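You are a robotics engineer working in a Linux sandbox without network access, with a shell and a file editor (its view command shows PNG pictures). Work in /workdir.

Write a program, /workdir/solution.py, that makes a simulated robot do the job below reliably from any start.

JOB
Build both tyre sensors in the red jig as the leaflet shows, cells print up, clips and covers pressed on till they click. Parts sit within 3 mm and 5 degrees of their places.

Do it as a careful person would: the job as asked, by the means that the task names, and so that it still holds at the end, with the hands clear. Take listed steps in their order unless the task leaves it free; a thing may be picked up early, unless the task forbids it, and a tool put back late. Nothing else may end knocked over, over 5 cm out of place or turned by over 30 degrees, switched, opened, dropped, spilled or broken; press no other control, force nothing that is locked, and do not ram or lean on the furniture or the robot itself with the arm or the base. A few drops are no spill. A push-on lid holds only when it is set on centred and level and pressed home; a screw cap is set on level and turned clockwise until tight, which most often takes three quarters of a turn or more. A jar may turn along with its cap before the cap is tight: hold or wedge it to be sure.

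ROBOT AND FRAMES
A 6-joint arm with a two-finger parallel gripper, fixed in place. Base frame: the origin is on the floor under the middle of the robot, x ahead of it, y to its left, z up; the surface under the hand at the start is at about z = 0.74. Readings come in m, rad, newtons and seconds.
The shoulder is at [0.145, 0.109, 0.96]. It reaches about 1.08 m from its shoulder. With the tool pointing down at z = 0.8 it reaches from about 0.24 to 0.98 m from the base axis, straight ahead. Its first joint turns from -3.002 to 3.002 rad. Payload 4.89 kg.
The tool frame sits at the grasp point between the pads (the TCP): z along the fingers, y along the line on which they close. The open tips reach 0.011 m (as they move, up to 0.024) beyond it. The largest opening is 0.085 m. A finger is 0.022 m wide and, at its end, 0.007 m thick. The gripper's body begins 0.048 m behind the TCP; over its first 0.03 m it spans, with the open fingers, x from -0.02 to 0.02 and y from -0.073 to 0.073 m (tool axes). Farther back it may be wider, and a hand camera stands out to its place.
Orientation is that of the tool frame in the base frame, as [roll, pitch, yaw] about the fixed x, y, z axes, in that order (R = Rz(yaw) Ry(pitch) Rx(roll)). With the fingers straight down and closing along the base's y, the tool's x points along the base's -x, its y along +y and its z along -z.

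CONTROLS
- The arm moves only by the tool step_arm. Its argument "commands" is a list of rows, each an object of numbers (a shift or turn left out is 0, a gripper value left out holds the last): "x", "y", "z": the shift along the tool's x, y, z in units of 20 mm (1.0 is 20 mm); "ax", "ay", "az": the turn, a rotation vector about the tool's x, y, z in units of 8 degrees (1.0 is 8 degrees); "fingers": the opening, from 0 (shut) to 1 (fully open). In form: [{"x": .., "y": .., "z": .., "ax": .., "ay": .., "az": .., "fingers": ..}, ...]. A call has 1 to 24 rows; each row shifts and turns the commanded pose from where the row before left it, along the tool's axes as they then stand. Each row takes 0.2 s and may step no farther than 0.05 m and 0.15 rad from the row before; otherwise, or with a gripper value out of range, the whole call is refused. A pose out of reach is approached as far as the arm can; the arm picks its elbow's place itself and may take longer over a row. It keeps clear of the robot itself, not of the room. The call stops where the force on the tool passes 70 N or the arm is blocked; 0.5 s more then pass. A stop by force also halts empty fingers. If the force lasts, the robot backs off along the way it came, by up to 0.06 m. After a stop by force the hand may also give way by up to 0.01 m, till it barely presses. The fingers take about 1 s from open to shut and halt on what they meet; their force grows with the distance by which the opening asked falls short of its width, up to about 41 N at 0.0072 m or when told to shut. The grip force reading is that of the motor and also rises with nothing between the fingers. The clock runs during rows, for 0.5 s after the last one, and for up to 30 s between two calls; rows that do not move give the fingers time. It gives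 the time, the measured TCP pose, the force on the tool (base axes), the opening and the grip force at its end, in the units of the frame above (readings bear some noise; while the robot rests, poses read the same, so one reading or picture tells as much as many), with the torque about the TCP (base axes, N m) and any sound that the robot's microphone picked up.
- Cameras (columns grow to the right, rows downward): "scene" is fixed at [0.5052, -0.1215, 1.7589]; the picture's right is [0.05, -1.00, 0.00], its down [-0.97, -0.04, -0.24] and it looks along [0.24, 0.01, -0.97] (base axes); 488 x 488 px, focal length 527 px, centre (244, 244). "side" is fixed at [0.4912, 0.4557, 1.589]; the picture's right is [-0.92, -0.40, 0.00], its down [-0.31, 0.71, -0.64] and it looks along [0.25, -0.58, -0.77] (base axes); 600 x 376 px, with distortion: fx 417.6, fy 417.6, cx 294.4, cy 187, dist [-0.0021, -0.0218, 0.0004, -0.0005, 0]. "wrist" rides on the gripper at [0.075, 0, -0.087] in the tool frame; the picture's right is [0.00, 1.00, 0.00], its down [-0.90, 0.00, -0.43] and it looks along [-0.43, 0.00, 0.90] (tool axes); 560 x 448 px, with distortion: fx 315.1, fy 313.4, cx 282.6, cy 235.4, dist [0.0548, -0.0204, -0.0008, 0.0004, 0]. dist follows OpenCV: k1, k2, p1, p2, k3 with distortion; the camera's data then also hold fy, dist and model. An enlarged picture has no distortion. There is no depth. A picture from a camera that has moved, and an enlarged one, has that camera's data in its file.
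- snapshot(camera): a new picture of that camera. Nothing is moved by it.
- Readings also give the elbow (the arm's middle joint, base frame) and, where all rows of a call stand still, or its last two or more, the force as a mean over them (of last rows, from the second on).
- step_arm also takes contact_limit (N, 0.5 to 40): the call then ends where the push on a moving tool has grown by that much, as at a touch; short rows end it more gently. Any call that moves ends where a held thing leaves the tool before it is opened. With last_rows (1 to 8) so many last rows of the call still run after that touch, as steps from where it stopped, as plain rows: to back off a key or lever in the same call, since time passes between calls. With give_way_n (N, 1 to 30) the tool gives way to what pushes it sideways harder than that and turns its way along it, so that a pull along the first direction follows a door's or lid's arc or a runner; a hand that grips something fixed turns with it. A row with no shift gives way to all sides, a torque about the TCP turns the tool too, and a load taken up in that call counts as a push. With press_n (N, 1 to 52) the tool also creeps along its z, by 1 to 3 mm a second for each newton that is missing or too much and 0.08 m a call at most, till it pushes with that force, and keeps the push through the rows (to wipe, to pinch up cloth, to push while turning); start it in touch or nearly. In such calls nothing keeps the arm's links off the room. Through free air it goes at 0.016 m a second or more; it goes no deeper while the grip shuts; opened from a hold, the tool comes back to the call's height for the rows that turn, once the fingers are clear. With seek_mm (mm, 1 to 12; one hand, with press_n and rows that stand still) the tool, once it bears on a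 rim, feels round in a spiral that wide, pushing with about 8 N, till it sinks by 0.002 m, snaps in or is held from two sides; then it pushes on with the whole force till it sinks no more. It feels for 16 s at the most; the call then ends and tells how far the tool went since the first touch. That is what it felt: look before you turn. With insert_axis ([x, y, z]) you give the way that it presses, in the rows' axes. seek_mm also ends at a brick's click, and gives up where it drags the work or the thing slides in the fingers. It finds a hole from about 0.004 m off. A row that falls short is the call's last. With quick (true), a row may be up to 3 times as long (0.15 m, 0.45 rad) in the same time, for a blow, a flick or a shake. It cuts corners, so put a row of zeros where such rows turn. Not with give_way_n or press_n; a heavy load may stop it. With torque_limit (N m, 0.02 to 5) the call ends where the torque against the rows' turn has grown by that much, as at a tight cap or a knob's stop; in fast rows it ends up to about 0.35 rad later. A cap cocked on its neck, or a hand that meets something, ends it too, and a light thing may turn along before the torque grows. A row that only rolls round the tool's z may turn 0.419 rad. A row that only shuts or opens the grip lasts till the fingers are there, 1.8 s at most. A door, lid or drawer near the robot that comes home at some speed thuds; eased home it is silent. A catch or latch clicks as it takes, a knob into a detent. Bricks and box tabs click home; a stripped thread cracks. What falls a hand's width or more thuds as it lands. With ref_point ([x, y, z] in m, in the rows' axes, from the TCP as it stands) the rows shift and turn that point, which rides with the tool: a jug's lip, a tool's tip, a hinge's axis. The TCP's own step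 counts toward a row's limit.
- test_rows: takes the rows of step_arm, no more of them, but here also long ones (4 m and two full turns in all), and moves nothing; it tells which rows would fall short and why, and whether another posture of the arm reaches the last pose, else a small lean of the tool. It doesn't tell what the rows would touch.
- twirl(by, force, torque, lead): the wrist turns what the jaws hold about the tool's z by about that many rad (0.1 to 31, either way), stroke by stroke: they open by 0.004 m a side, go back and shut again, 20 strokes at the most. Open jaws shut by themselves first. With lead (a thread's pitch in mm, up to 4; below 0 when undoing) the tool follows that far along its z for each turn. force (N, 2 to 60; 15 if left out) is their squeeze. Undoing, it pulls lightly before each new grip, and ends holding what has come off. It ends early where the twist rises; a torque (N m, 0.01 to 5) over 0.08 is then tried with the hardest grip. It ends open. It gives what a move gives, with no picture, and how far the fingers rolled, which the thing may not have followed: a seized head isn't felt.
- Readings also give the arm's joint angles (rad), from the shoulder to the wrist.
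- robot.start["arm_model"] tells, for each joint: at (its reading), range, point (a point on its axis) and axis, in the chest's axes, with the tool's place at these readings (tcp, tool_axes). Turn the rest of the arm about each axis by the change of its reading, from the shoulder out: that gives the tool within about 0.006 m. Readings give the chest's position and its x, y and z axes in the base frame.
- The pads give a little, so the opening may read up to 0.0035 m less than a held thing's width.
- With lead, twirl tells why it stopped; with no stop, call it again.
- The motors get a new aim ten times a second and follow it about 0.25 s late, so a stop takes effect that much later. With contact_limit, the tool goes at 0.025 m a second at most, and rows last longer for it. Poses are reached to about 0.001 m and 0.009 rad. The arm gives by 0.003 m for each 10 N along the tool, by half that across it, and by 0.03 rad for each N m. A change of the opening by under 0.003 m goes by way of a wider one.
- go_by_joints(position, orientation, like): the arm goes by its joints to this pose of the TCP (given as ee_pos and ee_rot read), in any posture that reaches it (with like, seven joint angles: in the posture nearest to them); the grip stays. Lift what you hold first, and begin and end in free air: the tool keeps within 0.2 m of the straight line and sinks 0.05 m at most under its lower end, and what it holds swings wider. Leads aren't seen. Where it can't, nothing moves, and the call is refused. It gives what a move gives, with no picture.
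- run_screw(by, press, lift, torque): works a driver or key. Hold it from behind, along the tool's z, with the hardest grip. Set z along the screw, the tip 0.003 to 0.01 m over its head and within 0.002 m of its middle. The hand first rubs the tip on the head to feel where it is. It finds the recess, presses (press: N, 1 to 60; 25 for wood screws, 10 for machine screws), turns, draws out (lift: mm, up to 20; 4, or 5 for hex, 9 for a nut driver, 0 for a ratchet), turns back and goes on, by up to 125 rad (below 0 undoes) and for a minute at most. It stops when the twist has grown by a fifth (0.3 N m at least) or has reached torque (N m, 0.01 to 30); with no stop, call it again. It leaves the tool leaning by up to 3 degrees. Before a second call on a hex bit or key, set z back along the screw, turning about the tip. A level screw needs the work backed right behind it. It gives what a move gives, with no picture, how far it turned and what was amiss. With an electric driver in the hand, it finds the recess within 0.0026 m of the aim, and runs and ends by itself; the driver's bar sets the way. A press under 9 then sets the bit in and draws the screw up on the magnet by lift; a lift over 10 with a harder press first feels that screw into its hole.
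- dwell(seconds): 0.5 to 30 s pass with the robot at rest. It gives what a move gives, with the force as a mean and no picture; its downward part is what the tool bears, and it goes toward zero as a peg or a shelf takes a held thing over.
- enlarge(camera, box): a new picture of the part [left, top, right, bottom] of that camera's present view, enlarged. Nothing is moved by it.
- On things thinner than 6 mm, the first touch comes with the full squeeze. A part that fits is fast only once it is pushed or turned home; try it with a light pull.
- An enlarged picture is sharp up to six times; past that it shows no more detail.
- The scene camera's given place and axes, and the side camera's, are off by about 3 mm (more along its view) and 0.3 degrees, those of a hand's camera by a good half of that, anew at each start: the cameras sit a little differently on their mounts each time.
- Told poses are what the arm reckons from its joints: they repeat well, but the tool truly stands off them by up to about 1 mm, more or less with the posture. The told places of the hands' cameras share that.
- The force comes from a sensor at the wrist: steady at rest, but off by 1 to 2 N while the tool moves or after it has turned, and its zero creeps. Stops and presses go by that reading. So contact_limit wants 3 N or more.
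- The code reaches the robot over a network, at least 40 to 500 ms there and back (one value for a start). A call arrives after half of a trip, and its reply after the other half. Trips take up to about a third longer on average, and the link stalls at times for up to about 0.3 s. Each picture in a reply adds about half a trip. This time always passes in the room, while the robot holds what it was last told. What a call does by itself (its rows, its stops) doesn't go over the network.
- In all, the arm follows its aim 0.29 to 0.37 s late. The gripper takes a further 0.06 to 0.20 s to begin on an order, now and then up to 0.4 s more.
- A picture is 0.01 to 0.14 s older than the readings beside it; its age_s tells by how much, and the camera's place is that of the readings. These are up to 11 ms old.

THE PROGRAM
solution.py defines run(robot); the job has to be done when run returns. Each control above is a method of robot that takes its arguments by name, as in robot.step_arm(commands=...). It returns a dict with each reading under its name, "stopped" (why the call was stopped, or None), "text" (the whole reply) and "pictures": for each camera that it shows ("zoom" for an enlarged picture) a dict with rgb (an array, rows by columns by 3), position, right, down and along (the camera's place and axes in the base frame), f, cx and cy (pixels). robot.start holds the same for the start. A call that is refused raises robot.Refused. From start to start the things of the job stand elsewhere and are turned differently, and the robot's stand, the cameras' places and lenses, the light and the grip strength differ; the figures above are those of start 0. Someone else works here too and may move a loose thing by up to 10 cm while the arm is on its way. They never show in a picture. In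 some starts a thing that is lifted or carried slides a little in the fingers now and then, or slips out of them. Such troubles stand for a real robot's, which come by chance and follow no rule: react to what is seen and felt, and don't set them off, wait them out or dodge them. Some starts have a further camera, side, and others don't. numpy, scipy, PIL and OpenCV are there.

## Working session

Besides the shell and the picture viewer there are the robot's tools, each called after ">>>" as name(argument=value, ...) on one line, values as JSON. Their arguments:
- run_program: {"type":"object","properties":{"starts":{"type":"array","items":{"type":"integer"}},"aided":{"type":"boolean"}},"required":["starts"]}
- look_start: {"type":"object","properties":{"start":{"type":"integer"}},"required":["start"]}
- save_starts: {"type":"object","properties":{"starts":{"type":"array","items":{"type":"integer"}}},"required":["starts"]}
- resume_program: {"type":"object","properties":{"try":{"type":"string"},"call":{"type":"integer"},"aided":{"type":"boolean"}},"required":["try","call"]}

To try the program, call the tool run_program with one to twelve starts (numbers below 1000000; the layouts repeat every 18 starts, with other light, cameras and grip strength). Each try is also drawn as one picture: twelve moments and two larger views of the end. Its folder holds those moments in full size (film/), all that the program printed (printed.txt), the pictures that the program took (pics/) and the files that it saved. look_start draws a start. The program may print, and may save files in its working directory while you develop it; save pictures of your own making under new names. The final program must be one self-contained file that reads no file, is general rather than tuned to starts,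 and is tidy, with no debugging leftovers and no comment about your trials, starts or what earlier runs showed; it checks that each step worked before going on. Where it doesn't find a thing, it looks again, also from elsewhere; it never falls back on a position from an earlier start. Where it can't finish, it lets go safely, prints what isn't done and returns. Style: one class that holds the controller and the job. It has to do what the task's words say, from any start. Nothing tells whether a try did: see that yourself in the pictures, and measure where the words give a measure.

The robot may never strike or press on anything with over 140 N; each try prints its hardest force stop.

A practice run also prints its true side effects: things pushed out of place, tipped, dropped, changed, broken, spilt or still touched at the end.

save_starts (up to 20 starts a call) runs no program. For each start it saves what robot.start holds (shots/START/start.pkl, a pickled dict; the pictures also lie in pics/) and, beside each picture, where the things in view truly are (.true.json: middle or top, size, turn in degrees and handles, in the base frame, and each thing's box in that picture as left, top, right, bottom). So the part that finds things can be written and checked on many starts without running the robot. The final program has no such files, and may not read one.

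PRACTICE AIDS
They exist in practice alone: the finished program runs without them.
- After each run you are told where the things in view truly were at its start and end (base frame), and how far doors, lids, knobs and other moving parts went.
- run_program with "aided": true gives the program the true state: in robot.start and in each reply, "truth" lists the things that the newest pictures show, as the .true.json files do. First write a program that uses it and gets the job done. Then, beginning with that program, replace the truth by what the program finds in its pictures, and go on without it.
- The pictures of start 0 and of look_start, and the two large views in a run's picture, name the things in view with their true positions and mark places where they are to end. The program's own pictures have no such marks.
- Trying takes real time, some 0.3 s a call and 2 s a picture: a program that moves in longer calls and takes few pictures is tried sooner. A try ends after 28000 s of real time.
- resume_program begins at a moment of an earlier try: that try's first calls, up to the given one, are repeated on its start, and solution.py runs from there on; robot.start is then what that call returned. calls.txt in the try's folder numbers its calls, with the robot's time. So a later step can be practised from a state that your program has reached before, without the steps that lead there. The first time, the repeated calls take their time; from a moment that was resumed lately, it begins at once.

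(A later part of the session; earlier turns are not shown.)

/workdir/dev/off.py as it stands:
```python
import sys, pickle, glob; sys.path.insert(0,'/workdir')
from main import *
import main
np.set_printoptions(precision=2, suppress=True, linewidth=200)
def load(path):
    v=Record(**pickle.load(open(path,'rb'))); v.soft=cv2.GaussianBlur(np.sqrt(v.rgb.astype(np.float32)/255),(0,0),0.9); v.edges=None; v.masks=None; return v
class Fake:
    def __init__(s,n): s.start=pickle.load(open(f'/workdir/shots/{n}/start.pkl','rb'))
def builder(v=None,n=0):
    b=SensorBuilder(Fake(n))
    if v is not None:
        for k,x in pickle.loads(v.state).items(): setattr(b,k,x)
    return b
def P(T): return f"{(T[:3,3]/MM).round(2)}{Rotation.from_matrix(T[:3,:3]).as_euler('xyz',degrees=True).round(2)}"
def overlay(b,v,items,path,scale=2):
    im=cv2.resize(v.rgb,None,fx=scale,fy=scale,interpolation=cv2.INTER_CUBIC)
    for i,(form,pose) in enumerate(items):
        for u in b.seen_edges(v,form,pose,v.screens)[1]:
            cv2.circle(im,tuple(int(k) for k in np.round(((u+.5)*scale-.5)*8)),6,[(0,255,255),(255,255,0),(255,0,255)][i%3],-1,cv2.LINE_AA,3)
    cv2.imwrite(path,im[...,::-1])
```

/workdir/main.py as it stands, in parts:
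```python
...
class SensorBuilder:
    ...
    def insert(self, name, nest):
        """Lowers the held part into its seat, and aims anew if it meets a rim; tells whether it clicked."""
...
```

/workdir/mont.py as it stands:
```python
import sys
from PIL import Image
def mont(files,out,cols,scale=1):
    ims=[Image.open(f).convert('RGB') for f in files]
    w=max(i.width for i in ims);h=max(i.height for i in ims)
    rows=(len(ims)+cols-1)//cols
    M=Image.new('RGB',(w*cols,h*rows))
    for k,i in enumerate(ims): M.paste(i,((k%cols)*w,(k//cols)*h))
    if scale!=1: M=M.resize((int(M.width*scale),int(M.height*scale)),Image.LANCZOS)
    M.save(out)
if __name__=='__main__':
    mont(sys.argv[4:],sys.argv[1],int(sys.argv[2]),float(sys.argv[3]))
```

View /workdir/runs/016_start3/film.png

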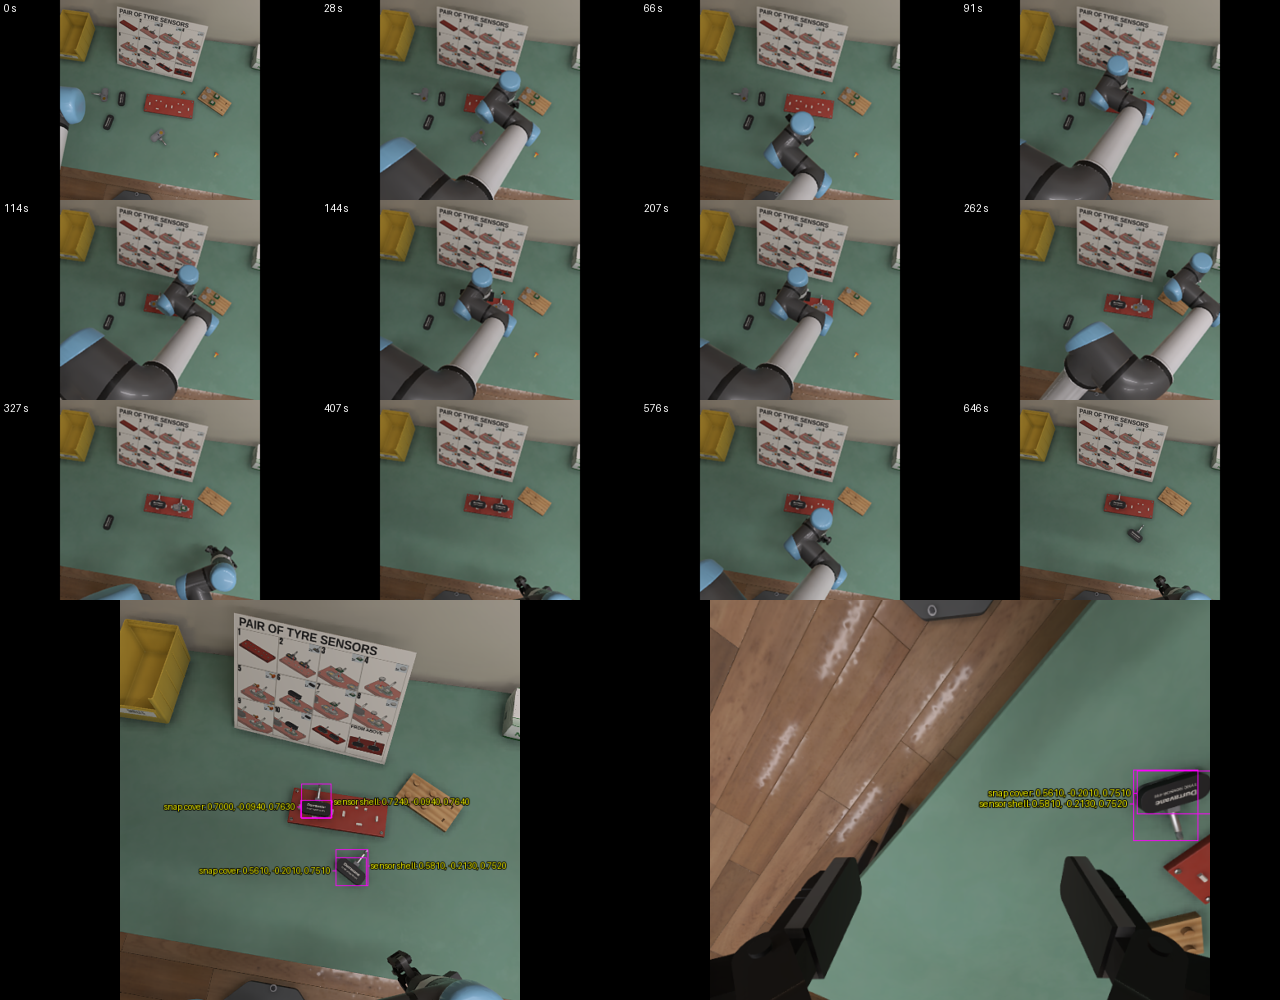

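```bash
cd /workdir && for k in 3 0; do grep -v "   touch" runs/016_start$k/log.txt | awk '/PLACE cover 1/{f=1} f' | head -38 | cut -c1-175; echo; done; ls runs/016_start1/v | tail -3; grep -n "lying cover" runs/016_start1/log.txt | head -3
```

```text
[361s/413 c218] === PLACE cover 1
[361s/413 c218] plan cover seating w 76 tip [0.  0.  1.8][180.   0. -90.] spare 9 cost -6.6 t 0.7
[363s/415 c219]    mv 2  [ 699.9 -206.4  815.7] err [-0.45  0.73 -0.02] 0.17 F [1.0, -0.6, -1.2] op 84.7 
[369s/419 c220]    mv 24  [628.6 -13.8 807.9] err [  53.7  -144.43    5.28] 74.6 F [2.3, 1.2, 1.2] op 84.7 
[373s/422 c221]    mv 19  [574.8 130.6 802.2] err [-0.1  -0.03 -0.42] 0.42 F [4.3, 1.4, 3.3] op 84.7 
[373s/423 c222] lying cover v55 q[0.99] [573.9 131.  739.4][ 0.1  0.  -7.9] moved [-1.07  0.18 -0.09][-0.07 -0.    0.1 ]
[373s/423 c222] plan cover seating w 76 tip [0.  0.  1.8][180.   0. -90.] spare 9 cost -6.6 t 0.5
[376s/425 c223]    mv 5  [575.2 131.2 772. ] err [1.34 0.22 0.21] 0.28 F [4.3, 1.4, 3.1] op 84.7 
[378s/426 c224]    mv 5 {'contact_limit': 5.0} [573.5 131.1 756.2] err [-0.36  0.12  0.41] 0.49 F [-0.3, 0.0, 0.1] op 84.7 
[379s/428 c225]    mv 2  [573.5 131.1 756.3] err [0.  0.  0.1] 0.0 F [-0.3, 0.4, 0.8] op 75.9 
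[381s/430 c226]    mv 5  [573.1 130.9 808.4] err [-0.4  -0.2   0.01] 0.0 F [-0.2, -0.2, 0.0] op 75.9 
[384s/435 c227]    mv 13  [ 700.2 -206.5  809.9] err [0.97 0.56 1.5 ] 0.32 F [-2.5, -0.9, -1.5] op 75.9 
[384s/436 c228] held cover v56 q[0.99, 0.97, 0.97] moved [0.92 0.4  0.12][ 0.13 -0.23 -0.27]
[384s/436 c228] jig 56 [0.83, 0.89] moved [ 0.12 -0.14  0.07][-0.    0.   -0.07] shell [-0.34 -0.01 -0.06][-0.    0.   -0.04]
[386s/438 c229]    mv 2  [ 698.5 -207.   808.8] err [-0.23 -0.65  0.56] 0.04 F [-1.6, -0.4, -1.4] op 75.9 
[387s/439 c230]    mv 3  [ 699.2 -206.   780.8] err [ 0.47  0.35 -0.24] 0.04 F [-1.4, -0.6, -2.1] op 75.9 
[387s/440 c231] held cover v57 q[0.99, 0.98, 0.97] moved [ 0.05  0.05 -0.01][0.04 0.09 0.1 ]
[387s/440 c231] jig 57 [0.83, 0.9] moved [-0.19 -0.43 -0.08][ 0.  -0.  -0.1] shell [-0.97 -0.13 -0.17][-0.   -0.    0.04]
[387s/440 c231] headroom 1.25
[389s/442 c232]    mv 3  [ 697.5 -206.3  778.8] err [-0.59 -0.12  0.29] 0.13 F [-1.2, -0.2, -2.1] op 75.9 
[390s/444 c233]    mv 3  [ 698.4 -206.3  778.2] err [ 0.3  -0.13 -0.31] 0.0 F [-1.3, -0.5, -1.8] op 75.9 
[392s/447 c234]    mv 4 {'contact_limit': 4.0} [ 698.9 -206.4  773.2] err [ 0.5  -0.1   2.88] 0.11 F [0.4, -0.6, 0.5] op 75.9 heard: snap | STOP
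[394s/452 c235]    mv 10 {'press_n': 15.0} [ 699.  -206.5  773.1] err [ 0.1 -0.1 -0.1] 0.21 F [-1.1, 2.5, 14.7] op 75.9 
[397s/456 c236]    mv 8 {'press_n': 1.5} [ 698.6 -206.7  773.2] err [-0.4 -0.2  0.1] 0.21 F [-0.3, 0.1, 2.5] op 75.9 
[397s/456 c236] LETGO cover [ 0.54 -0.54 -0.31]
[398s/457 c237]    mv 2  [ 698.5 -206.7  772.1] err [-0.1  0.  -1.1] 0.0 F [-1.0, 0.5, -0.1] op 81.2 
[399s/458 c238]    mv 3  [ 698.5 -206.8  804.5] err [ 0.   -0.1   0.02] 0.06 F [-0.6, -0.5, -1.5] op 81.2 
[401s/459 c239]    mv 2  [ 698.5 -206.8  804.4] err [ 0.   0.  -0.1] 0.06 F [-0.2, -0.7, -1.2] op 85.1 
[401s/460 c240] jig 58 [0.33, 0.51] moved [0. 0. 0.][ 0. -0.  0.] shell [0. 0. 0.][ 0.  0. -0.]
[401s/460 c240] CHECK cover 1 False v58 q[0.76] [ 0.34 -0.73  1.77][2.24 0.51 0.49]
[403s/461 c241]    mv 8  [ 698.7 -206.8  802.4] err [ 0.49  0.46 -0.05] 0.24 F [-1.3, -0.7, -1.6] op 85.1 
[403s/463 c242] jig 59 [0.4, 0.31] moved [-0.08 -1.4  -0.27][ 0.   -0.    0.03] shell [-2.95 -0.02 -0.5 ][-0.  0. -0.]
[403s/463 c242] CHECK cover 1 False v59 q[0.45] [-0.88 -0.33  0.26][-0.85 -0.44 -0.83]
[403s/463 c242] TROUBLE the cover does not sit right
[407s/465 c243]    mv 14  [ 329.4 -322.1  990.2] err [-0.47 -0.36  0.77] 0.38 F [-2.0, -0.5, -1.5] op 85.1 
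[407s/468 c245] identify stand scene v61 q[0.91, 0.91, 0.62] [ 767.1 -375.5  739.3][  -0.2   -0.  -118.7]
[407s/468 c245] add stand [ 767.1 -375.5  739.3][  -0.2   -0.  -118.7]
[407s/468 c245] add leaflet [883.  -27.6 739.4][ 0.   0.  -6.4]

[436s/507 c232] === PLACE cover 1
[436s/507 c232] plan cover seating w 76 tip [0.  0.  1.8][180.   0. -90.] spare 9 cost -6.5 t 0.8
[440s/509 c233]    mv 2  [ 850.9 -155.5  817.2] err [-0.1  -0.48 -0.4 ] 0.09 F [-0.5, -0.3, -0.8] op 84.8 
[445s/512 c234]    mv 24  [712.4 -16.9 808.3] err [ 68.41 -68.68   5.3 ] 81.18 F [-3.0, 2.4, 1.2] op 84.8 
[449s/513 c235]    mv 13  [644.1  52.3 804.3] err [0.11 0.52 1.3 ] 0.22 F [-3.6, 2.3, 1.5] op 84.8 
[449s/514 c236] lying cover v63 q[0.98] [643.7  52.6 739.8][ -0.6   0.  117.7] moved [ 0.9  -0.12 -0.05][-0.52  0.03 -0.07]
[449s/515 c236] plan cover seating w 76 tip [0.  0.  1.8][180.   0. -90.] spare 9 cost -6.5 t 0.8
[451s/516 c237]    mv 5  [642.8  52.1 772. ] err [-0.74 -0.47 -0.21] 0.38 F [-3.4, 2.8, 1.6] op 84.8 
[453s/517 c238]    mv 4 {'contact_limit': 5.0} [643.5  52.  755.6] err [-0.04 -0.57 -0.61] 0.44 F [-0.4, -0.3, -0.4] op 84.8 
[455s/520 c239]    mv 2  [643.5  52.  755.6] err [0. 0. 0.] 0.0 F [-0.1, -0.4, 0.2] op 76.2 
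[457s/522 c240]    mv 5  [643.2  52.1 808.4] err [-0.3   0.1   0.59] 0.0 F [0.2, 0.4, -1.5] op 76.2 
[462s/528 c241]    mv 24  [ 851.8 -155.   808.9] err [ 0.79 -0.14  1.22] 0.12 F [1.6, -1.6, -1.3] op 76.2 
[462s/529 c242] held cover v64 q[0.98, 0.98, 0.98] moved [-0.32  0.62 -0.29][ 0.52  0.04 -0.  ]
[462s/529 c242] jig 64 [0.86, 0.92] moved [ 0.21  0.19 -0.26][-0.    0.   -0.09] shell [0.18 0.01 0.02][-0.    0.   -0.07]
[464s/531 c243]    mv 2  [ 850.9 -155.8  807.5] err [ 0.17 -0.42 -0.5 ] 0.25 F [1.8, -2.7, -1.6] op 76.2 
[466s/532 c244]    mv 3  [ 850.9 -155.3  780.4] err [0.17 0.08 0.27] 0.25 F [1.8, -1.5, -1.2] op 76.2 
[466s/533 c245] held cover v65 q[0.98, 0.98, 0.98] moved [-0.03  0.11 -0.12][ 0.1  -0.01 -0.01]
[466s/533 c245] jig 65 [0.77, 0.86] moved [-0.07  0.11 -0.19][ 0.    0.   -0.03] shell [0.54 0.02 0.07][ 0.    0.   -0.05]
[466s/533 c245] headroom 0.0
[468s/535 c246]    mv 3  [ 850.6 -155.8  777.1] err [-0.13 -0.49 -0.45] 0.1 F [2.0, -2.1, -1.3] op 76.2 
[469s/536 c247]    mv 3  [ 850.7 -154.8  777.9] err [-0.05  0.51  0.35] 0.0 F [1.9, -1.9, -1.5] op 76.2 
[470s/537 c248]    mv 3  [ 850.8 -155.7  777.2] err [ 0.05 -0.39 -0.35] 0.0 F [1.5, -1.6, -1.5] op 76.2 
[472s/539 c249]    mv 4 {'contact_limit': 4.0} [ 850.5 -155.7  772.9] err [-0.3   0.    3.27] 0.0 F [-0.2, -0.6, -0.7] op 76.2 heard: snap | STOP
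[474s/542 c250]    mv 10 {'press_n': 15.0} [ 850.6 -155.8  772.6] err [ 0.1 -0.1 -0.3] 0.16 F [-5.2, 0.9, 15.0] op 76.2 
[477s/544 c251]    mv 8 {'press_n': 1.5} [ 850.5 -155.8  772.7] err [-0.1  0.   0.1] 0.13 F [0.2, -0.4, 1.9] op 76.2 
[477s/544 c251] LETGO cover [-0.25 -0.49  0.15]
[478s/545 c252]    mv 2  [ 850.5 -156.   771.5] err [ 0.  -0.2 -1.2] 0.0 F [-0.1, 0.0, -0.3] op 81.3 
[480s/546 c253]    mv 3  [ 850.6 -156.   804.9] err [ 0.1   0.   -0.01] 0.11 F [0.0, -0.4, -0.9] op 81.3 
[481s/547 c254]    mv 2  [ 850.6 -156.   804.8] err [ 0.   0.  -0.1] 0.11 F [-0.6, 0.2, -1.2] op 85.1 
[481s/548 c255] jig 66 [0.5, 0.7] moved [ 0.32  0.85 -0.3 ][ 0.   -0.   -0.04] shell [ 1.79 -0.02  0.23][ 0.   -0.    0.03]
[481s/548 c255] CHECK cover 1 True v66 q[0.67] [-0.49  0.01 -0.43][-0.26  2.22  0.76]
[486s/550 c256]    mv 18  [ 332.1 -323.3  992.5] err [ 2.13 -1.45  2.67] 0.68 F [-0.7, 0.3, 0.0] op 85.1 

132.pkl
133.jpg
133.pkl
343:[532s/673 c230] lying cover v99 q[0.98] [748.2 118.1 739.6][  -0.5   -0.  -176.1] moved [ 0.23 -1.16 -0.07][-0.31  0.07  0.01]
474:[671s/841 c318] lying cover v116 q[0.99] [659.6 -59.6 739.6][  0.1   0.2 -69.3] moved [-0.5  -0.54  0.02][ 0.08 -0.02  0.02]
492:[699s/878 c331] lying cover v118 q[0.99] [659.9 -60.  739.6][  -0.2   -0.  -120.1] moved [ 0.09 -0.   -0.15][-0.16 -0.03 -0.1 ]
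```

```bash
cd /workdir && python3 mont.py pics/a.png 2 0.7 runs/016_start3/v/056.jpg runs/016_start3/v/057.jpg runs/016_start3/v/058.jpg runs/016_start3/v/059.jpg
```

```text
(no output)
```

View /workdir/pics/a.png

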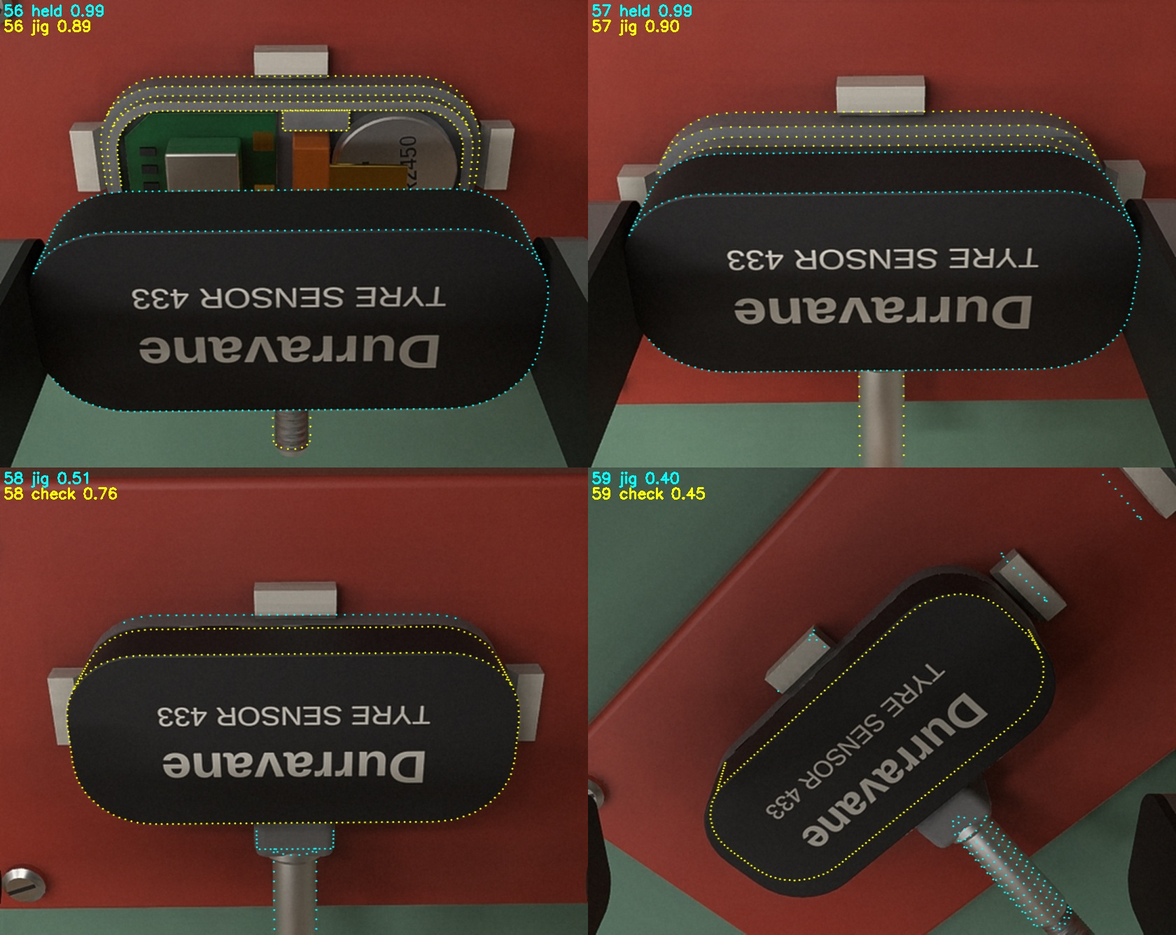

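```bash
cd /workdir && python3 - <<'E'
import sys; sys.path.insert(0,'dev')
from off import *
for n in (30,45,52,56,59):
    v=load(f'runs/016_start3/v/{n:03d}.pkl'); s=pickle.loads(v.state); print(n, np.linalg.svd(s['jig'].pose[:3,:3])[1]-1, '%.1e'%abs(np.linalg.det(s['jig'].pose[:3,:3])-1))
E
p(){ grep -v "   touch" runs/016_start$1/log.txt | awk -v a=$2 -v b=$3 '{match($0,/ c[0-9]+\]/); c=substr($0,RSTART+2,RLENGTH-3)+0} c>=a&&c<=b' | grep -v "coverage\|identify" | cut -c1-${4:-200}; echo; }
p 0 178 192 150; p 1 49 53 150;  p 1 130 146 330; p 2 108 122 260
```

```text
30 [-0. -0. -0.] 6.6e-12
45 [-0. -0. -0.] 1.2e-06
52 [-0. -0. -0.] 2.8e-04
56 [-0. -0. -0.] 7.6e-03
59 [-0.01 -0.01 -0.04] 6.6e-02
[334s/400 c178] lying cell None [ 925.  -316.6  760.1][ 0.4 -0.1 17.5] moved [-3.14  0.35  8.25][ 0.41 -0.07 17.54]
[334s/402 c178] plan cell seating w 24.5 tip [-7.   0.   2.8][180.   5.  -0.] spare 9 cost -0.2 t 1.7
[345s/407 c179]    mv 2  [ 932.7 -318.6  814.6] err [ 0.26 -0.05 -0.38] 0.07 F [0.2, 1.1, -1.3] op 33.3 
[347s/409 c180]    mv 5  [ 930.4 -318.1  802.7] err [ 0.67 -0.22 -0.4 ] 0.43 F [0.3, 0.3, 0.7] op 33.3 
[349s/410 c181]    mv 4 {'contact_limit': 5.0} [ 929.4 -317.9  787.5] err [-0.33 -0.02  0.4 ] 0.29 F [-0.6, -0.4, -0.8] op 33.3 
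[350s/411 c182]    mv 2  [ 929.2 -318.4  789.9] err [-0.2 -0.5  2.4] 0.15 F [-0.6, -0.9, 3.7] op 0.0 
[352s/413 c183]    mv 2  [ 929.  -318.3  790. ] err [-0.2  0.1  0.1] 0.16 F [-0.2, -0.1, -1.1] op 33.9 
[352s/413 c183] TROUBLE the fingers missed the cell
[354s/414 c184]    mv 3  [ 929.3 -318.3  813.9] err [ 0.3   0.   -2.46] 0.0 F [-0.7, -0.1, -1.7] op 33.9 
[356s/415 c185]    mv 2  [ 929.4 -318.2  813.4] err [ 0.1  0.1 -0.5] 0.35 F [-0.1, 0.8, -1.6] op 85.1 
[360s/418 c186]    mv 19  [ 329.8 -323.2  990.4] err [-0.17 -1.35  0.57] 0.21 F [-0.1, 0.4, -0.2] op 85.1 
[360s/420 c188] add stand [ 895.1 -361.7  739.7][  -0.3    0.2 -100.3]
[360s/420 c188] add leaflet [1009.6 -101.1  739.8][0.  0.  2.9]
[360s/425 c189] add clip [ 665.8 -255.2  743.8][  0.  -25.  153.5]
[360s/429 c190] add cover [644.   51.8 739.8][ -0.1  -0.  117.8]
[360s/432 c191] add cell [ 927.5 -294.1  751.8][ 0.   0.  -0.1]
[360s/432 c191] === PLACE cell 1
[360s/434 c191] plan cell seating w 24.5 tip [-7.   0.   1.7][180.   0. 180.] spare 5 cost 0.4 t 1.9
[372s/436 c192]    mv 2  [ 329.9 -323.3  990.5] err [ 0.1 -0.1  0.1] 0.0 F [-0.3, 0.9, -0.7] op 45.1 

[111s/169 c49]    mv 2  [634.1 148.3 813.8] err [-0.34  0.73  0.04] 0.15 F [-0.7, 0.0, 1.1] op 24.0 
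[113s/170 c50]    mv 5  [643.  145.2 795.6] err [-0.38  0.03  0.47] 0.18 F [-1.3, -0.3, 1.2] op 24.0 
[115s/171 c51]    mv 5 {'contact_limit': 5.0} [643.7 145.7 779.4] err [0.32 0.53 0.27] 0.18 F [-0.5, 0.0, -0.1] op 24.0 
[116s/172 c52]    mv 2  [643.9 145.7 779.6] err [0.2 0.  0.2] 0.4 F [-0.4, 0.2, -0.2] op 0.0 
[118s/173 c53]    mv 2  [643.9 145.7 779.6] err [0. 0. 0.] 0.0 F [-0.3, 0.1, -0.3] op 24.0 
[118s/173 c53] TROUBLE the fingers missed the shell

[289s/378 c130]    mv 10  [802.3 -11.1 819.1] err [ 1.48  0.   -0.05] 0.36 F [-0.6, 0.0, 0.1] op 14.1 
[289s/379 c131] held board v71 q[0.9, 0.9] moved [-0.04 -0.4   0.01][ 0.02 -0.44 -0.27]
[289s/379 c131] jig 71 [0.86, 0.83] moved [ 0.2  -0.11  0.04][-0.    0.    0.01] shell [0.03 0.   0.  ][-0.   -0.    0.04]
[291s/381 c132]    mv 2  [799.9 -11.4 819.1] err [-1.23  0.18 -0.05] 0.58 F [-0.2, -0.1, -0.2] op 14.1 
[292s/382 c133]    mv 3  [801.4 -11.4 791.3] err [0.27 0.18 0.21] 0.3 F [-0.9, -0.3, 0.3] op 14.1 
[292s/384 c134] held board v72 q[0.96, 0.95, 0.92] moved [-0.07 -0.08  0.08][-0.06  0.47 -0.1 ]
[292s/384 c134] jig 72 [0.79, 0.76] moved [-0.11  0.08 -0.1 ][ 0.   -0.    0.03] shell [ 0.01  0.   -0.  ][ 0.   -0.    0.05]
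[292s/384 c134] headroom 0.5
[294s/386 c135]    mv 3  [800.8 -11.8 788.6] err [-0.49 -0.48  0.2 ] 0.23 F [-1.1, -0.1, 0.2] op 14.1 
[296s/387 c136]    mv 3  [801.2 -10.5 788.1] err [-0.14  0.83 -0.3 ] 0.0 F [-0.1, -0.1, 0.2] op 14.1 
[297s/388 c137]    mv 3  [800.9 -11.7 788. ] err [-0.44 -0.37 -0.4 ] 0.0 F [-0.6, -0.2, 0.1] op 14.1 
[298s/390 c138]    mv 4 {'contact_limit': 4.0} [801.2 -11.8 786.8] err [ 0.3 -0.1  5.9] 0.0 F [0.2, 0.1, 0.9] op 14.1 STOP
[299s/391 c139]    mv 2  [801.1 -10.5 790.4] err [-0.19  0.82 -0.5 ] 0.23 F [-0.1, 0.3, 0.2] op 14.1 
[299s/392 c140] held board v73 q[0.98, 0.95] moved [ 0.18  0.02 -0.07][-0.03 -1.45  0.  ]
[299s/392 c140] jig 73 [0.77, 0.72] moved [ 0.13 -0.02  0.02][ 0.  0. -0.] shell [ 0.02  0.01 -0.  ][ 0.   -0.    0.03]
[299s/392 c140] headroom 0.75
[301s/394 c141]    mv 3  [801.  -12.1 789.2] err [-0.26 -0.13  0.69] 0.37 F [0.2, 0.5, 0.0] op 14.1 
[303s/396 c142]    mv 5 {'contact_limit': 4.0} [801.  -12.1 786.9] err [0.   0.   5.89] 0.0 F [0.3, -0.3, 0.9] op 14.1 STOP
[313s/409 c143]    mv 10 {'press_n': 8.0, 'seek_mm': 3} [798.9 -12.4 783.9] err [-2.1 -0.3 -3. ] 0.89 F [0.6, 1.4, 0.7] op 14.1 the tool went since the first touch: [-0.0023, -0.0004, -0.0026] | stopped in row 10: it sank and bears again, or is held from two sides; the commanded pose is now the measured one
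[315s/412 c144]    mv 8 {'press_n': 1.5} [799.  -12.4 783.9] err [0.1 0.  0. ] 0.11 F [0.2, 0.4, 0.5] op 14.1 
[315s/412 c144] LETGO board [-2.1  -0.66 -0.1 ]
[316s/414 c145]    mv 2  [799.  -12.4 784.2] err [0.  0.  0.3] 0.0 F [-0.6, 0.4, 0.6] op 18.9 
[318s/415 c146]    mv 3  [798.8 -13.2 815.7] err [-0.2  -0.8  -0.75] 0.0 F [-0.7, 0.4, -0.3] op 18.9 

[246s/255 c108]    mv 2  [ 775.2 -135.7  816.1] err [ 0.41 -0.35 -0.51] 0.11 F [-0.6, 2.1, -0.3] op 25.3 
[248s/257 c109]    mv 4  [ 777.3 -136.4  787.8] err [ 0.07  0.21 -0.08] 0.11 F [-0.5, 1.7, -0.1] op 25.3 
[250s/258 c110]    mv 4 {'contact_limit': 5.0} [ 777.2 -136.6  772. ] err [-0.03  0.01  0.12] 0.11 F [0.3, -0.3, -0.1] op 25.3 
[252s/259 c111]    mv 2  [ 777.1 -136.6  771.9] err [-0.1  0.  -0.1] 0.46 F [0.5, -0.2, -0.7] op 16.0 
[254s/261 c112]    mv 5  [ 778.1 -136.3  824.3] err [1.   0.3  0.35] 0.0 F [0.3, -0.3, -1.1] op 16.0 
[256s/264 c113]    mv 7  [848.6  49.3 823.1] err [-0.93 -3.3  -0.32] 0.51 F [-0.1, -1.9, -0.7] op 0.0 stopped in row 7: the held thing left the tool; the commanded pose is now the measured one
[256s/264 c113] TROUBLE the clip left the fingers
[259s/267 c114]    mv 2  [848.5  49.  823.2] err [-0.1 -0.3  0.1] 0.24 F [0.5, -1.9, -0.5] op 85.1 
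[264s/270 c115]    mv 20  [ 329.4 -321.   990.4] err [-0.47  0.75  1.17] 0.33 F [0.1, 0.0, -0.7] op 85.1 
[264s/273 c117] add stand [ 859.8 -257.8  739.3][ -0.   -0.1 -64.5]
[264s/273 c117] add leaflet [1036.4   17.3  739.2][0.  0.  4.5]
[264s/279 c118] add clip [810.3  46.4 755.2][  0.  -24.9  33.1]
[264s/286 c119] add clip [ 989.2 -232.7  743.2][ -0. -25. -37.]
[264s/291 c120] add cover [875.1 205.9 739.3][ 0.  -0.  -2.6]
[264s/294 c121] add cover [787.4 378.7 739.3][-0.2 -0.2 87.7]
```

```bash
cd /workdir && p(){ grep -v "   touch\|   mv" runs/016_start$1/log.txt | awk -v a=$2 -v b=$3 '{match($0,/ c[0-9]+\]/); c=substr($0,RSTART+2,RLENGTH-3)+0} c>=a&&c<=b' | cut -c1-${4:-200}; echo; }; p 1 30 53 170; p 1 146 150; grep -h "LETGO" runs/016_start1/log.txt | cut -c1-80;  python3 mont.py pics/a.png 2 0.7 runs/016_start1/v/072.jpg runs/016_start1/v/073.jpg runs/016_start1/v/074.jpg runs/016_start1/v/0$(grep -m1 "lying shell" runs/016_start1/log.txt | grep -o " v[0-9]*" | tr -d ' v' | grep . || echo 33).jpg
```

```text
[0s/128 c32] identify cover scene v32 q[0.9, 0.9, 0.59, 0.4] [657.6 141.  739.9][   0.1    0.  -116. ]
[0s/128 c32] add cover [657.6 141.  750.8][-179.9    0.  -116. ]
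[86s/143 c41] calib view 0.87 [801.    6.2 751.4][ -0.3  -0.1 -89.7]
[86s/143 c41] calib view 0.93 [800.9   4.8 751.9][ -0.3   0.1 -89.9]
[86s/143 c41] calib view 0.91 [800.1   6.9 751.9][ -0.   -0.  -89.8]
[86s/143 c41] calib view 0.85 [801.5   6.2 751.7][ -0.3  -0.1 -89.8]
[86s/143 c41] calib [800.6 -50.2 739.9][  0.    0.  -89.9] [-0.82 -1.06 -0.63][-0.09  0.14  0.18]
[95s/150 c45] settle [800.6 -50.2 739.7][  0.    0.  -89.9] from [796.6 -43.7 739.9][ -0.1   0.3 -89.8] cam [-0.82 -1.13 -0.47][-0.09  0.14  0.18]
[95s/150 c45] === PLACE shell 0
[95s/154 c45] plan shell seating w 15 tip [ 0.  29.6  7.3][180.  -5. -90.] spare 5 cost -5.3 t 3.9
[104s/164 c48] identify shell wrist v37 q[0.67, 0.67, 0.65, 0.59] [661.8 135.7 741.4][ 9.3  0.7 64.1]
[104s/164 c48] coverage shell 0.56
[104s/164 c48] lying shell None [661.8 135.7 741.4][ 9.3  0.7 64.1] moved [0.75 1.34 1.7 ][9.27 0.78 0.29]
[104s/165 c48] plan shell seating w 15 tip [ 0.  26.5  9.2][180.   0. -90.] spare 9 cost -6.8 t 1.4
[118s/173 c53] TROUBLE the fingers missed the shell

[319s/417 c148] jig 74 [0.58, 0.72] moved [ 0.1  -0.61 -0.2 ][ 0.    0.   -0.15] shell [ 0.03 -0.07  0.  ][-0.    0.   -0.27]
[319s/417 c148] CHECK board 0 True v74 q[0.9] [ 0.46 -0.44  0.1 ][0.47 0.23 1.35]
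[319s/417 c148] === PLACE cell 0
[319s/418 c148] plan cell seating w 24.5 tip [0.  0.  1.7][180.   0. 180.] spare 9 cost -2.5 t 1.4

[227s/321 c97] LETGO shell [ 0.19  0.02 -0.34]
[264s/357 c117] LETGO shell [ 0.36 -0.42  0.11]
[315s/412 c144] LETGO board [-2.1  -0.66 -0.1 ]
[346s/444 c164] LETGO cell [-0.01 -0.15  0.36]
[522s/662 c223] LETGO clip [-0.23  0.48 -0.26]
[558s/706 c245] LETGO cover [ 0.55 -0.19 -0.35]
[594s/744 c270] LETGO board [-0.39 -0.1   0.43]
[625s/782 c290] LETGO cell [0.16 0.34 1.34]
[658s/825 c311] LETGO clip [-0.82  0.02 -0.09]
```

View /workdir/pics/a.png

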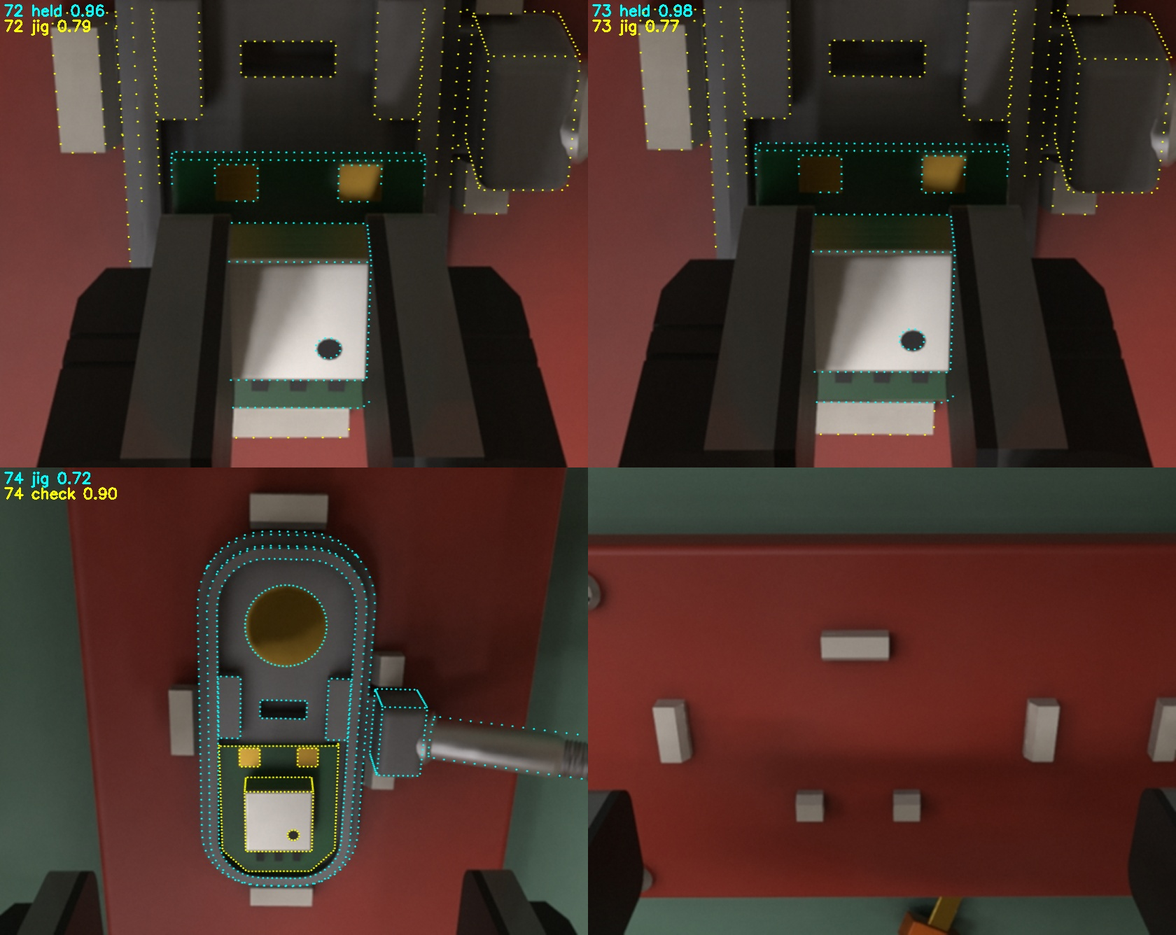

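```bash
cd /workdir && grep "identify\|add " runs/016_start1/log.txt | sed -n 24,62p | cut -c1-120;  p(){ grep -v "   touch" runs/016_start$1/log.txt | awk -v a=$2 -v b=$3 '{match($0,/ c[0-9]+\]/); c=substr($0,RSTART+2,RLENGTH-3)+0} c>=a&&c<=b' | grep -v "coverage\|identify" | cut -c1-${4:-200}; echo; }; p 1 170 174 190; p 1 190 206 190
```

```text
[0s/87 c17] identify clip scene v17 q[0.31, 0.3, 0.3, 0.29] [752.1 -10.6 747.9][-90.  -0. -87.]
[0s/91 c18] identify board scene v18 q[0.83, 0.68, 0.64, 0.58] [ 767.  -309.5  760. ][  -0.1    0.1 -113.3]
[0s/91 c18] add board [ 767.  -309.5  760. ][  -0.1    0.1 -113.3]
[0s/94 c19] identify board scene v19 q[0.81, 0.64, 0.57, 0.52] [ 728.6 -293.4  760. ][  -0.1    0.1 -113.3]
[0s/94 c19] add board [ 728.6 -293.4  760. ][  -0.1    0.1 -113.3]
[0s/97 c20] identify cover scene v20 q[0.47, 0.46, 0.46, 0.45] [1104.4  259.5  756.9][90.1 -0.   1.3]
[0s/101 c21] identify cover scene v21 q[0.46, 0.46, 0.39, 0.38] [ 780.9 -294.1  768.4][-90.    0.   66.9]
[0s/108 c24] identify clip scene v24 q[0.79, 0.78, 0.61, 0.5] [ 936.7 -173.5  744. ][ -0.  -25.1 -40.8]
[0s/108 c24] add clip [ 936.7 -173.5  744. ][ -0.  -25.1 -40.8]
[0s/113 c25] identify clip scene v25 q[0.94, 0.93, 0.88, 0.48] [866.8 -80.7 744. ][  0.  -24.9 -27.3]
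[0s/113 c25] add clip [866.8 -80.7 744. ][  0.  -24.9 -27.3]
[0s/120 c27] identify cover scene v27 q[0.53, 0.41, 0.41, 0.36] [ 773.4 -245.9  752. ][  0.    0.1 157.8]
[0s/128 c32] identify cover scene v32 q[0.9, 0.9, 0.59, 0.4] [657.6 141.  739.9][   0.1    0.  -116. ]
[0s/128 c32] add cover [657.6 141.  750.8][-179.9    0.  -116. ]
[104s/164 c48] identify shell wrist v37 q[0.67, 0.67, 0.65, 0.59] [661.8 135.7 741.4][ 9.3  0.7 64.1]
[131s/183 c59] identify stand scene v39 q[0.56, 0.45, 0.4] [ 750.1 -310.7  739.7][  -0.3   -0.3 -113.3]
[131s/183 c59] add stand [ 750.1 -310.7  739.7][  -0.3   -0.3 -113.3]
[131s/183 c59] add leaflet [995.   30.8 739.7][ 0.   0.  -0.6]
[131s/188 c60] identify cover scene v40 q[0.94, 0.94, 0.58, 0.56] [748.5 116.9 739.6][0.2 0.1 3.9]
[131s/188 c60] add cover [748.5 116.9 739.6][  -0.2   -0.1 -176.1]
[131s/192 c61] identify cover scene v41 q[0.93, 0.93, 0.52, 0.46] [660.3 -59.9 739.6][ -0.   -0.3 110.6]
[131s/192 c61] add cover [660.3 -59.9 739.6][  0.    0.3 -69.4]
[131s/195 c62] identify shell scene v42 q[0.76, 0.47, 0.42] [662.6 134.5 739.6][ 0.1 -0.  63.7]
[131s/195 c62] add shell [662.6 134.5 739.6][ 0.1 -0.  63.7]
[131s/198 c63] identify shell scene v43 q[0.89, 0.66, 0.43] [794.5 334.6 739.6][  0.1  -0.  117. ]
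[131s/198 c63] add shell [794.5 334.6 739.6][  0.1  -0.  117. ]
[131s/200 c64] identify cell scene v44 q[0.72, 0.41, 0.39, 0.33] [ 750.7 -255.9  759.7][0.1 0.1 0.2]
[131s/200 c64] add cell [ 750.7 -255.9  759.7][0.1 0.1 0.2]
[131s/203 c65] identify cell scene v45 q[0.77, 0.45, 0.41, 0.39] [ 789.2 -272.5  759.2][ 0.1  0.1 -0.1]
[131s/203 c65] add cell [ 789.2 -272.5  759.2][ 0.1  0.1 -0.1]
[131s/209 c66] identify clip scene v46 q[0.41, 0.4, 0.39, 0.38] [ 851.7 -166.   755.7][  0.  -25.  -96.6]
[131s/216 c67] identify clip scene v47 q[0.55, 0.5, 0.47, 0.47] [763.1  68.4 755.7][ -0.  -25.  175.8]
[131s/222 c68] identify clip scene v48 q[0.54, 0.5, 0.5, 0.5] [846.4  64.5 759.7][-90.    0.  -17.6]
[131s/230 c69] identify clip scene v49 q[0.32, 0.32, 0.31, 0.31] [756.1 -18.8 747.6][-90.   -0.  -87.8]
[131s/235 c70] identify clip scene v50 q[0.38, 0.35, 0.34, 0.32] [ 777.6 -116.   759.7][ -0.  -25.  -96.3]
[131s/241 c71] identify clip scene v51 q[0.34, 0.32, 0.32, 0.31] [799.  -31.7 759.2][ -47.6   90.  -150.9]
[131s/246 c72] identify clip scene v52 q[0.38, 0.37, 0.34, 0.32] [798.8 -57.7 759.7][ -0.  -25.   90.6]
[131s/253 c73] identify clip scene v53 q[0.39, 0.36, 0.34, 0.32] [ 795.7 -164.   759.7][ -0.  -24.9 -90.3]
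[131s/259 c74] identify clip scene v54 q[0.38, 0.32, 0.29, 0.28] [777.6  -6.3 759.7][  0. -25. -96.]
[374s/477 c170]    mv 23  [861.8 -77.  825.3] err [-0.41 -0.93 -0.71] 0.27 F [-4.9, 1.3, 5.2] op 45.6 
[374s/479 c171] lying clip v79 q[0.91] [871.5 -87.8 743.7][ -0.  -25.  -27.1] moved [ 0.78  0.16 -0.38][ 0.39 -0.06  0.88]
[374s/497 c171] plan clip REGRASP [ 636.  -206.7  743.7][   0.  -25. -120.] w 7 tip [0.  0.6 6.5][-180.  -13.  -90.] spare 3 cost 4.3 t 18.7
[393s/506 c172]    mv 2  [861.8 -76.9 825.3] err [0.21 0.23 0.29] 0.16 F [-4.4, 1.4, 5.0] op 9.3 
[395s/507 c173]    mv 5  [862.9 -76.  787.5] err [0.06 0.46 0.22] 0.33 F [-4.8, 1.0, 4.7] op 9.3 
[397s/508 c174]    mv 5 {'contact_limit': 5.0} [863.7 -76.6 773.6] err [ 0.86 -0.14  2.32] 0.43 F [0.6, -0.1, 0.9] op 9.3 STOP
[397s/508 c174] TROUBLE the fingers met something on the way to the clip

[406s/551 c190] add clip [ 940.4 -180.4  743.7][ -0.  -25.1 -41.1]
[406s/558 c191] add clip [870.9 -88.4 743.7][ -0.  -24.9 -30.7]
[406s/558 c191] === PLACE clip 0
[406s/575 c191] plan clip REGRASP [ 636.  -206.7  743.7][   0.  -25. -120.] w 7 tip [0.  8.  5.2][-180.  -13.  -90.] spare 5 cost 2.6 t 16.9
[452s/588 c192]    mv 2  [ 330.4 -323.2  988.2] err [0.  0.  0.1] 0.11 F [3.5, -1.2, -3.1] op 45.3 
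[457s/592 c193]    mv 19  [868.8 -72.2 827.9] err [ 1.59 -1.63  1.89] 0.25 F [0.0, -0.5, 0.5] op 45.3 
[457s/593 c194] lying clip v93 q[0.96] [871.9 -88.7 743.7][ -0. -25. -30.] moved [ 0.92  0.25 -0.44][ 0.27 -0.05  0.62]
[457s/608 c194] plan clip REGRASP [ 636.  -206.7  743.7][   0.  -25. -120.] w 7 tip [0.  1.8 7.8][-180.  -26.  -90.] spare 5 cost 4.2 t 15.4
[474s/619 c195]    mv 2  [868.6 -72.6 827.9] err [-0.13  0.17  0.24] 0.12 F [0.1, -0.5, -0.1] op 12.3 
[476s/620 c196]    mv 6  [866.4 -71.7 787.1] err [-0.88 -0.22  0.3 ] 0.38 F [0.0, 0.2, -0.1] op 12.3 
[478s/622 c197]    mv 5 {'contact_limit': 5.0} [868.  -72.  771.5] err [ 0.72 -0.52  0.7 ] 0.33 F [0.0, 0.1, 1.4] op 12.0 
[480s/623 c198]    mv 2  [868.  -71.9 770.4] err [ 0.   0.1 -1.1] 0.46 F [-0.4, -0.4, 0.3] op 7.2 
[482s/625 c199]    mv 5  [868.1 -71.8 822.3] err [0.1  0.1  0.13] 0.0 F [-0.3, 0.2, -0.2] op 7.2 
[485s/628 c200]    mv 14  [ 653.2 -202.7  822.9] err [ 0.1  -0.38  0.73] 0.37 F [2.5, -0.8, -3.5] op 7.2 
[485s/629 c201] held clip v94 q[0.82, 0.81] moved [ 0.07  0.53 -0.23][ 1.24 -0.08 -0.47]
[487s/632 c202]    mv 5  [ 653.  -202.2  779.8] err [-0.24  0.08 -0.28] 0.36 F [1.7, -0.4, -2.6] op 7.2 
[489s/633 c203]    mv 8 {'contact_limit': 4.0} [ 653.5 -202.5  770.1] err [ 0.5  -0.3   5.02] 0.11 F [0.8, 0.0, 0.6] op 7.2 STOP
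[491s/634 c204]    mv 2  [ 653.5 -202.5  770.1] err [0. 0. 0.] 0.0 F [0.6, -0.2, -0.2] op 12.0 
[492s/635 c205]    mv 5  [ 653.2 -202.4  821.8] err [-0.3   0.1   0.08] 0.11 F [0.6, -0.3, -1.0] op 12.0 
[492s/635 c205] === PLACE clip 0
[492s/636 c205] plan clip seating w 16 tip [4.  0.  3.6][180.   0. 180.] spare 9 cost -4.5 t 0.7
[495s/637 c206]    mv 2  [ 653.1 -202.2  821.4] err [-0.1  0.2 -0.4] 0.11 F [0.9, -0.2, -0.7] op 44.7 
```

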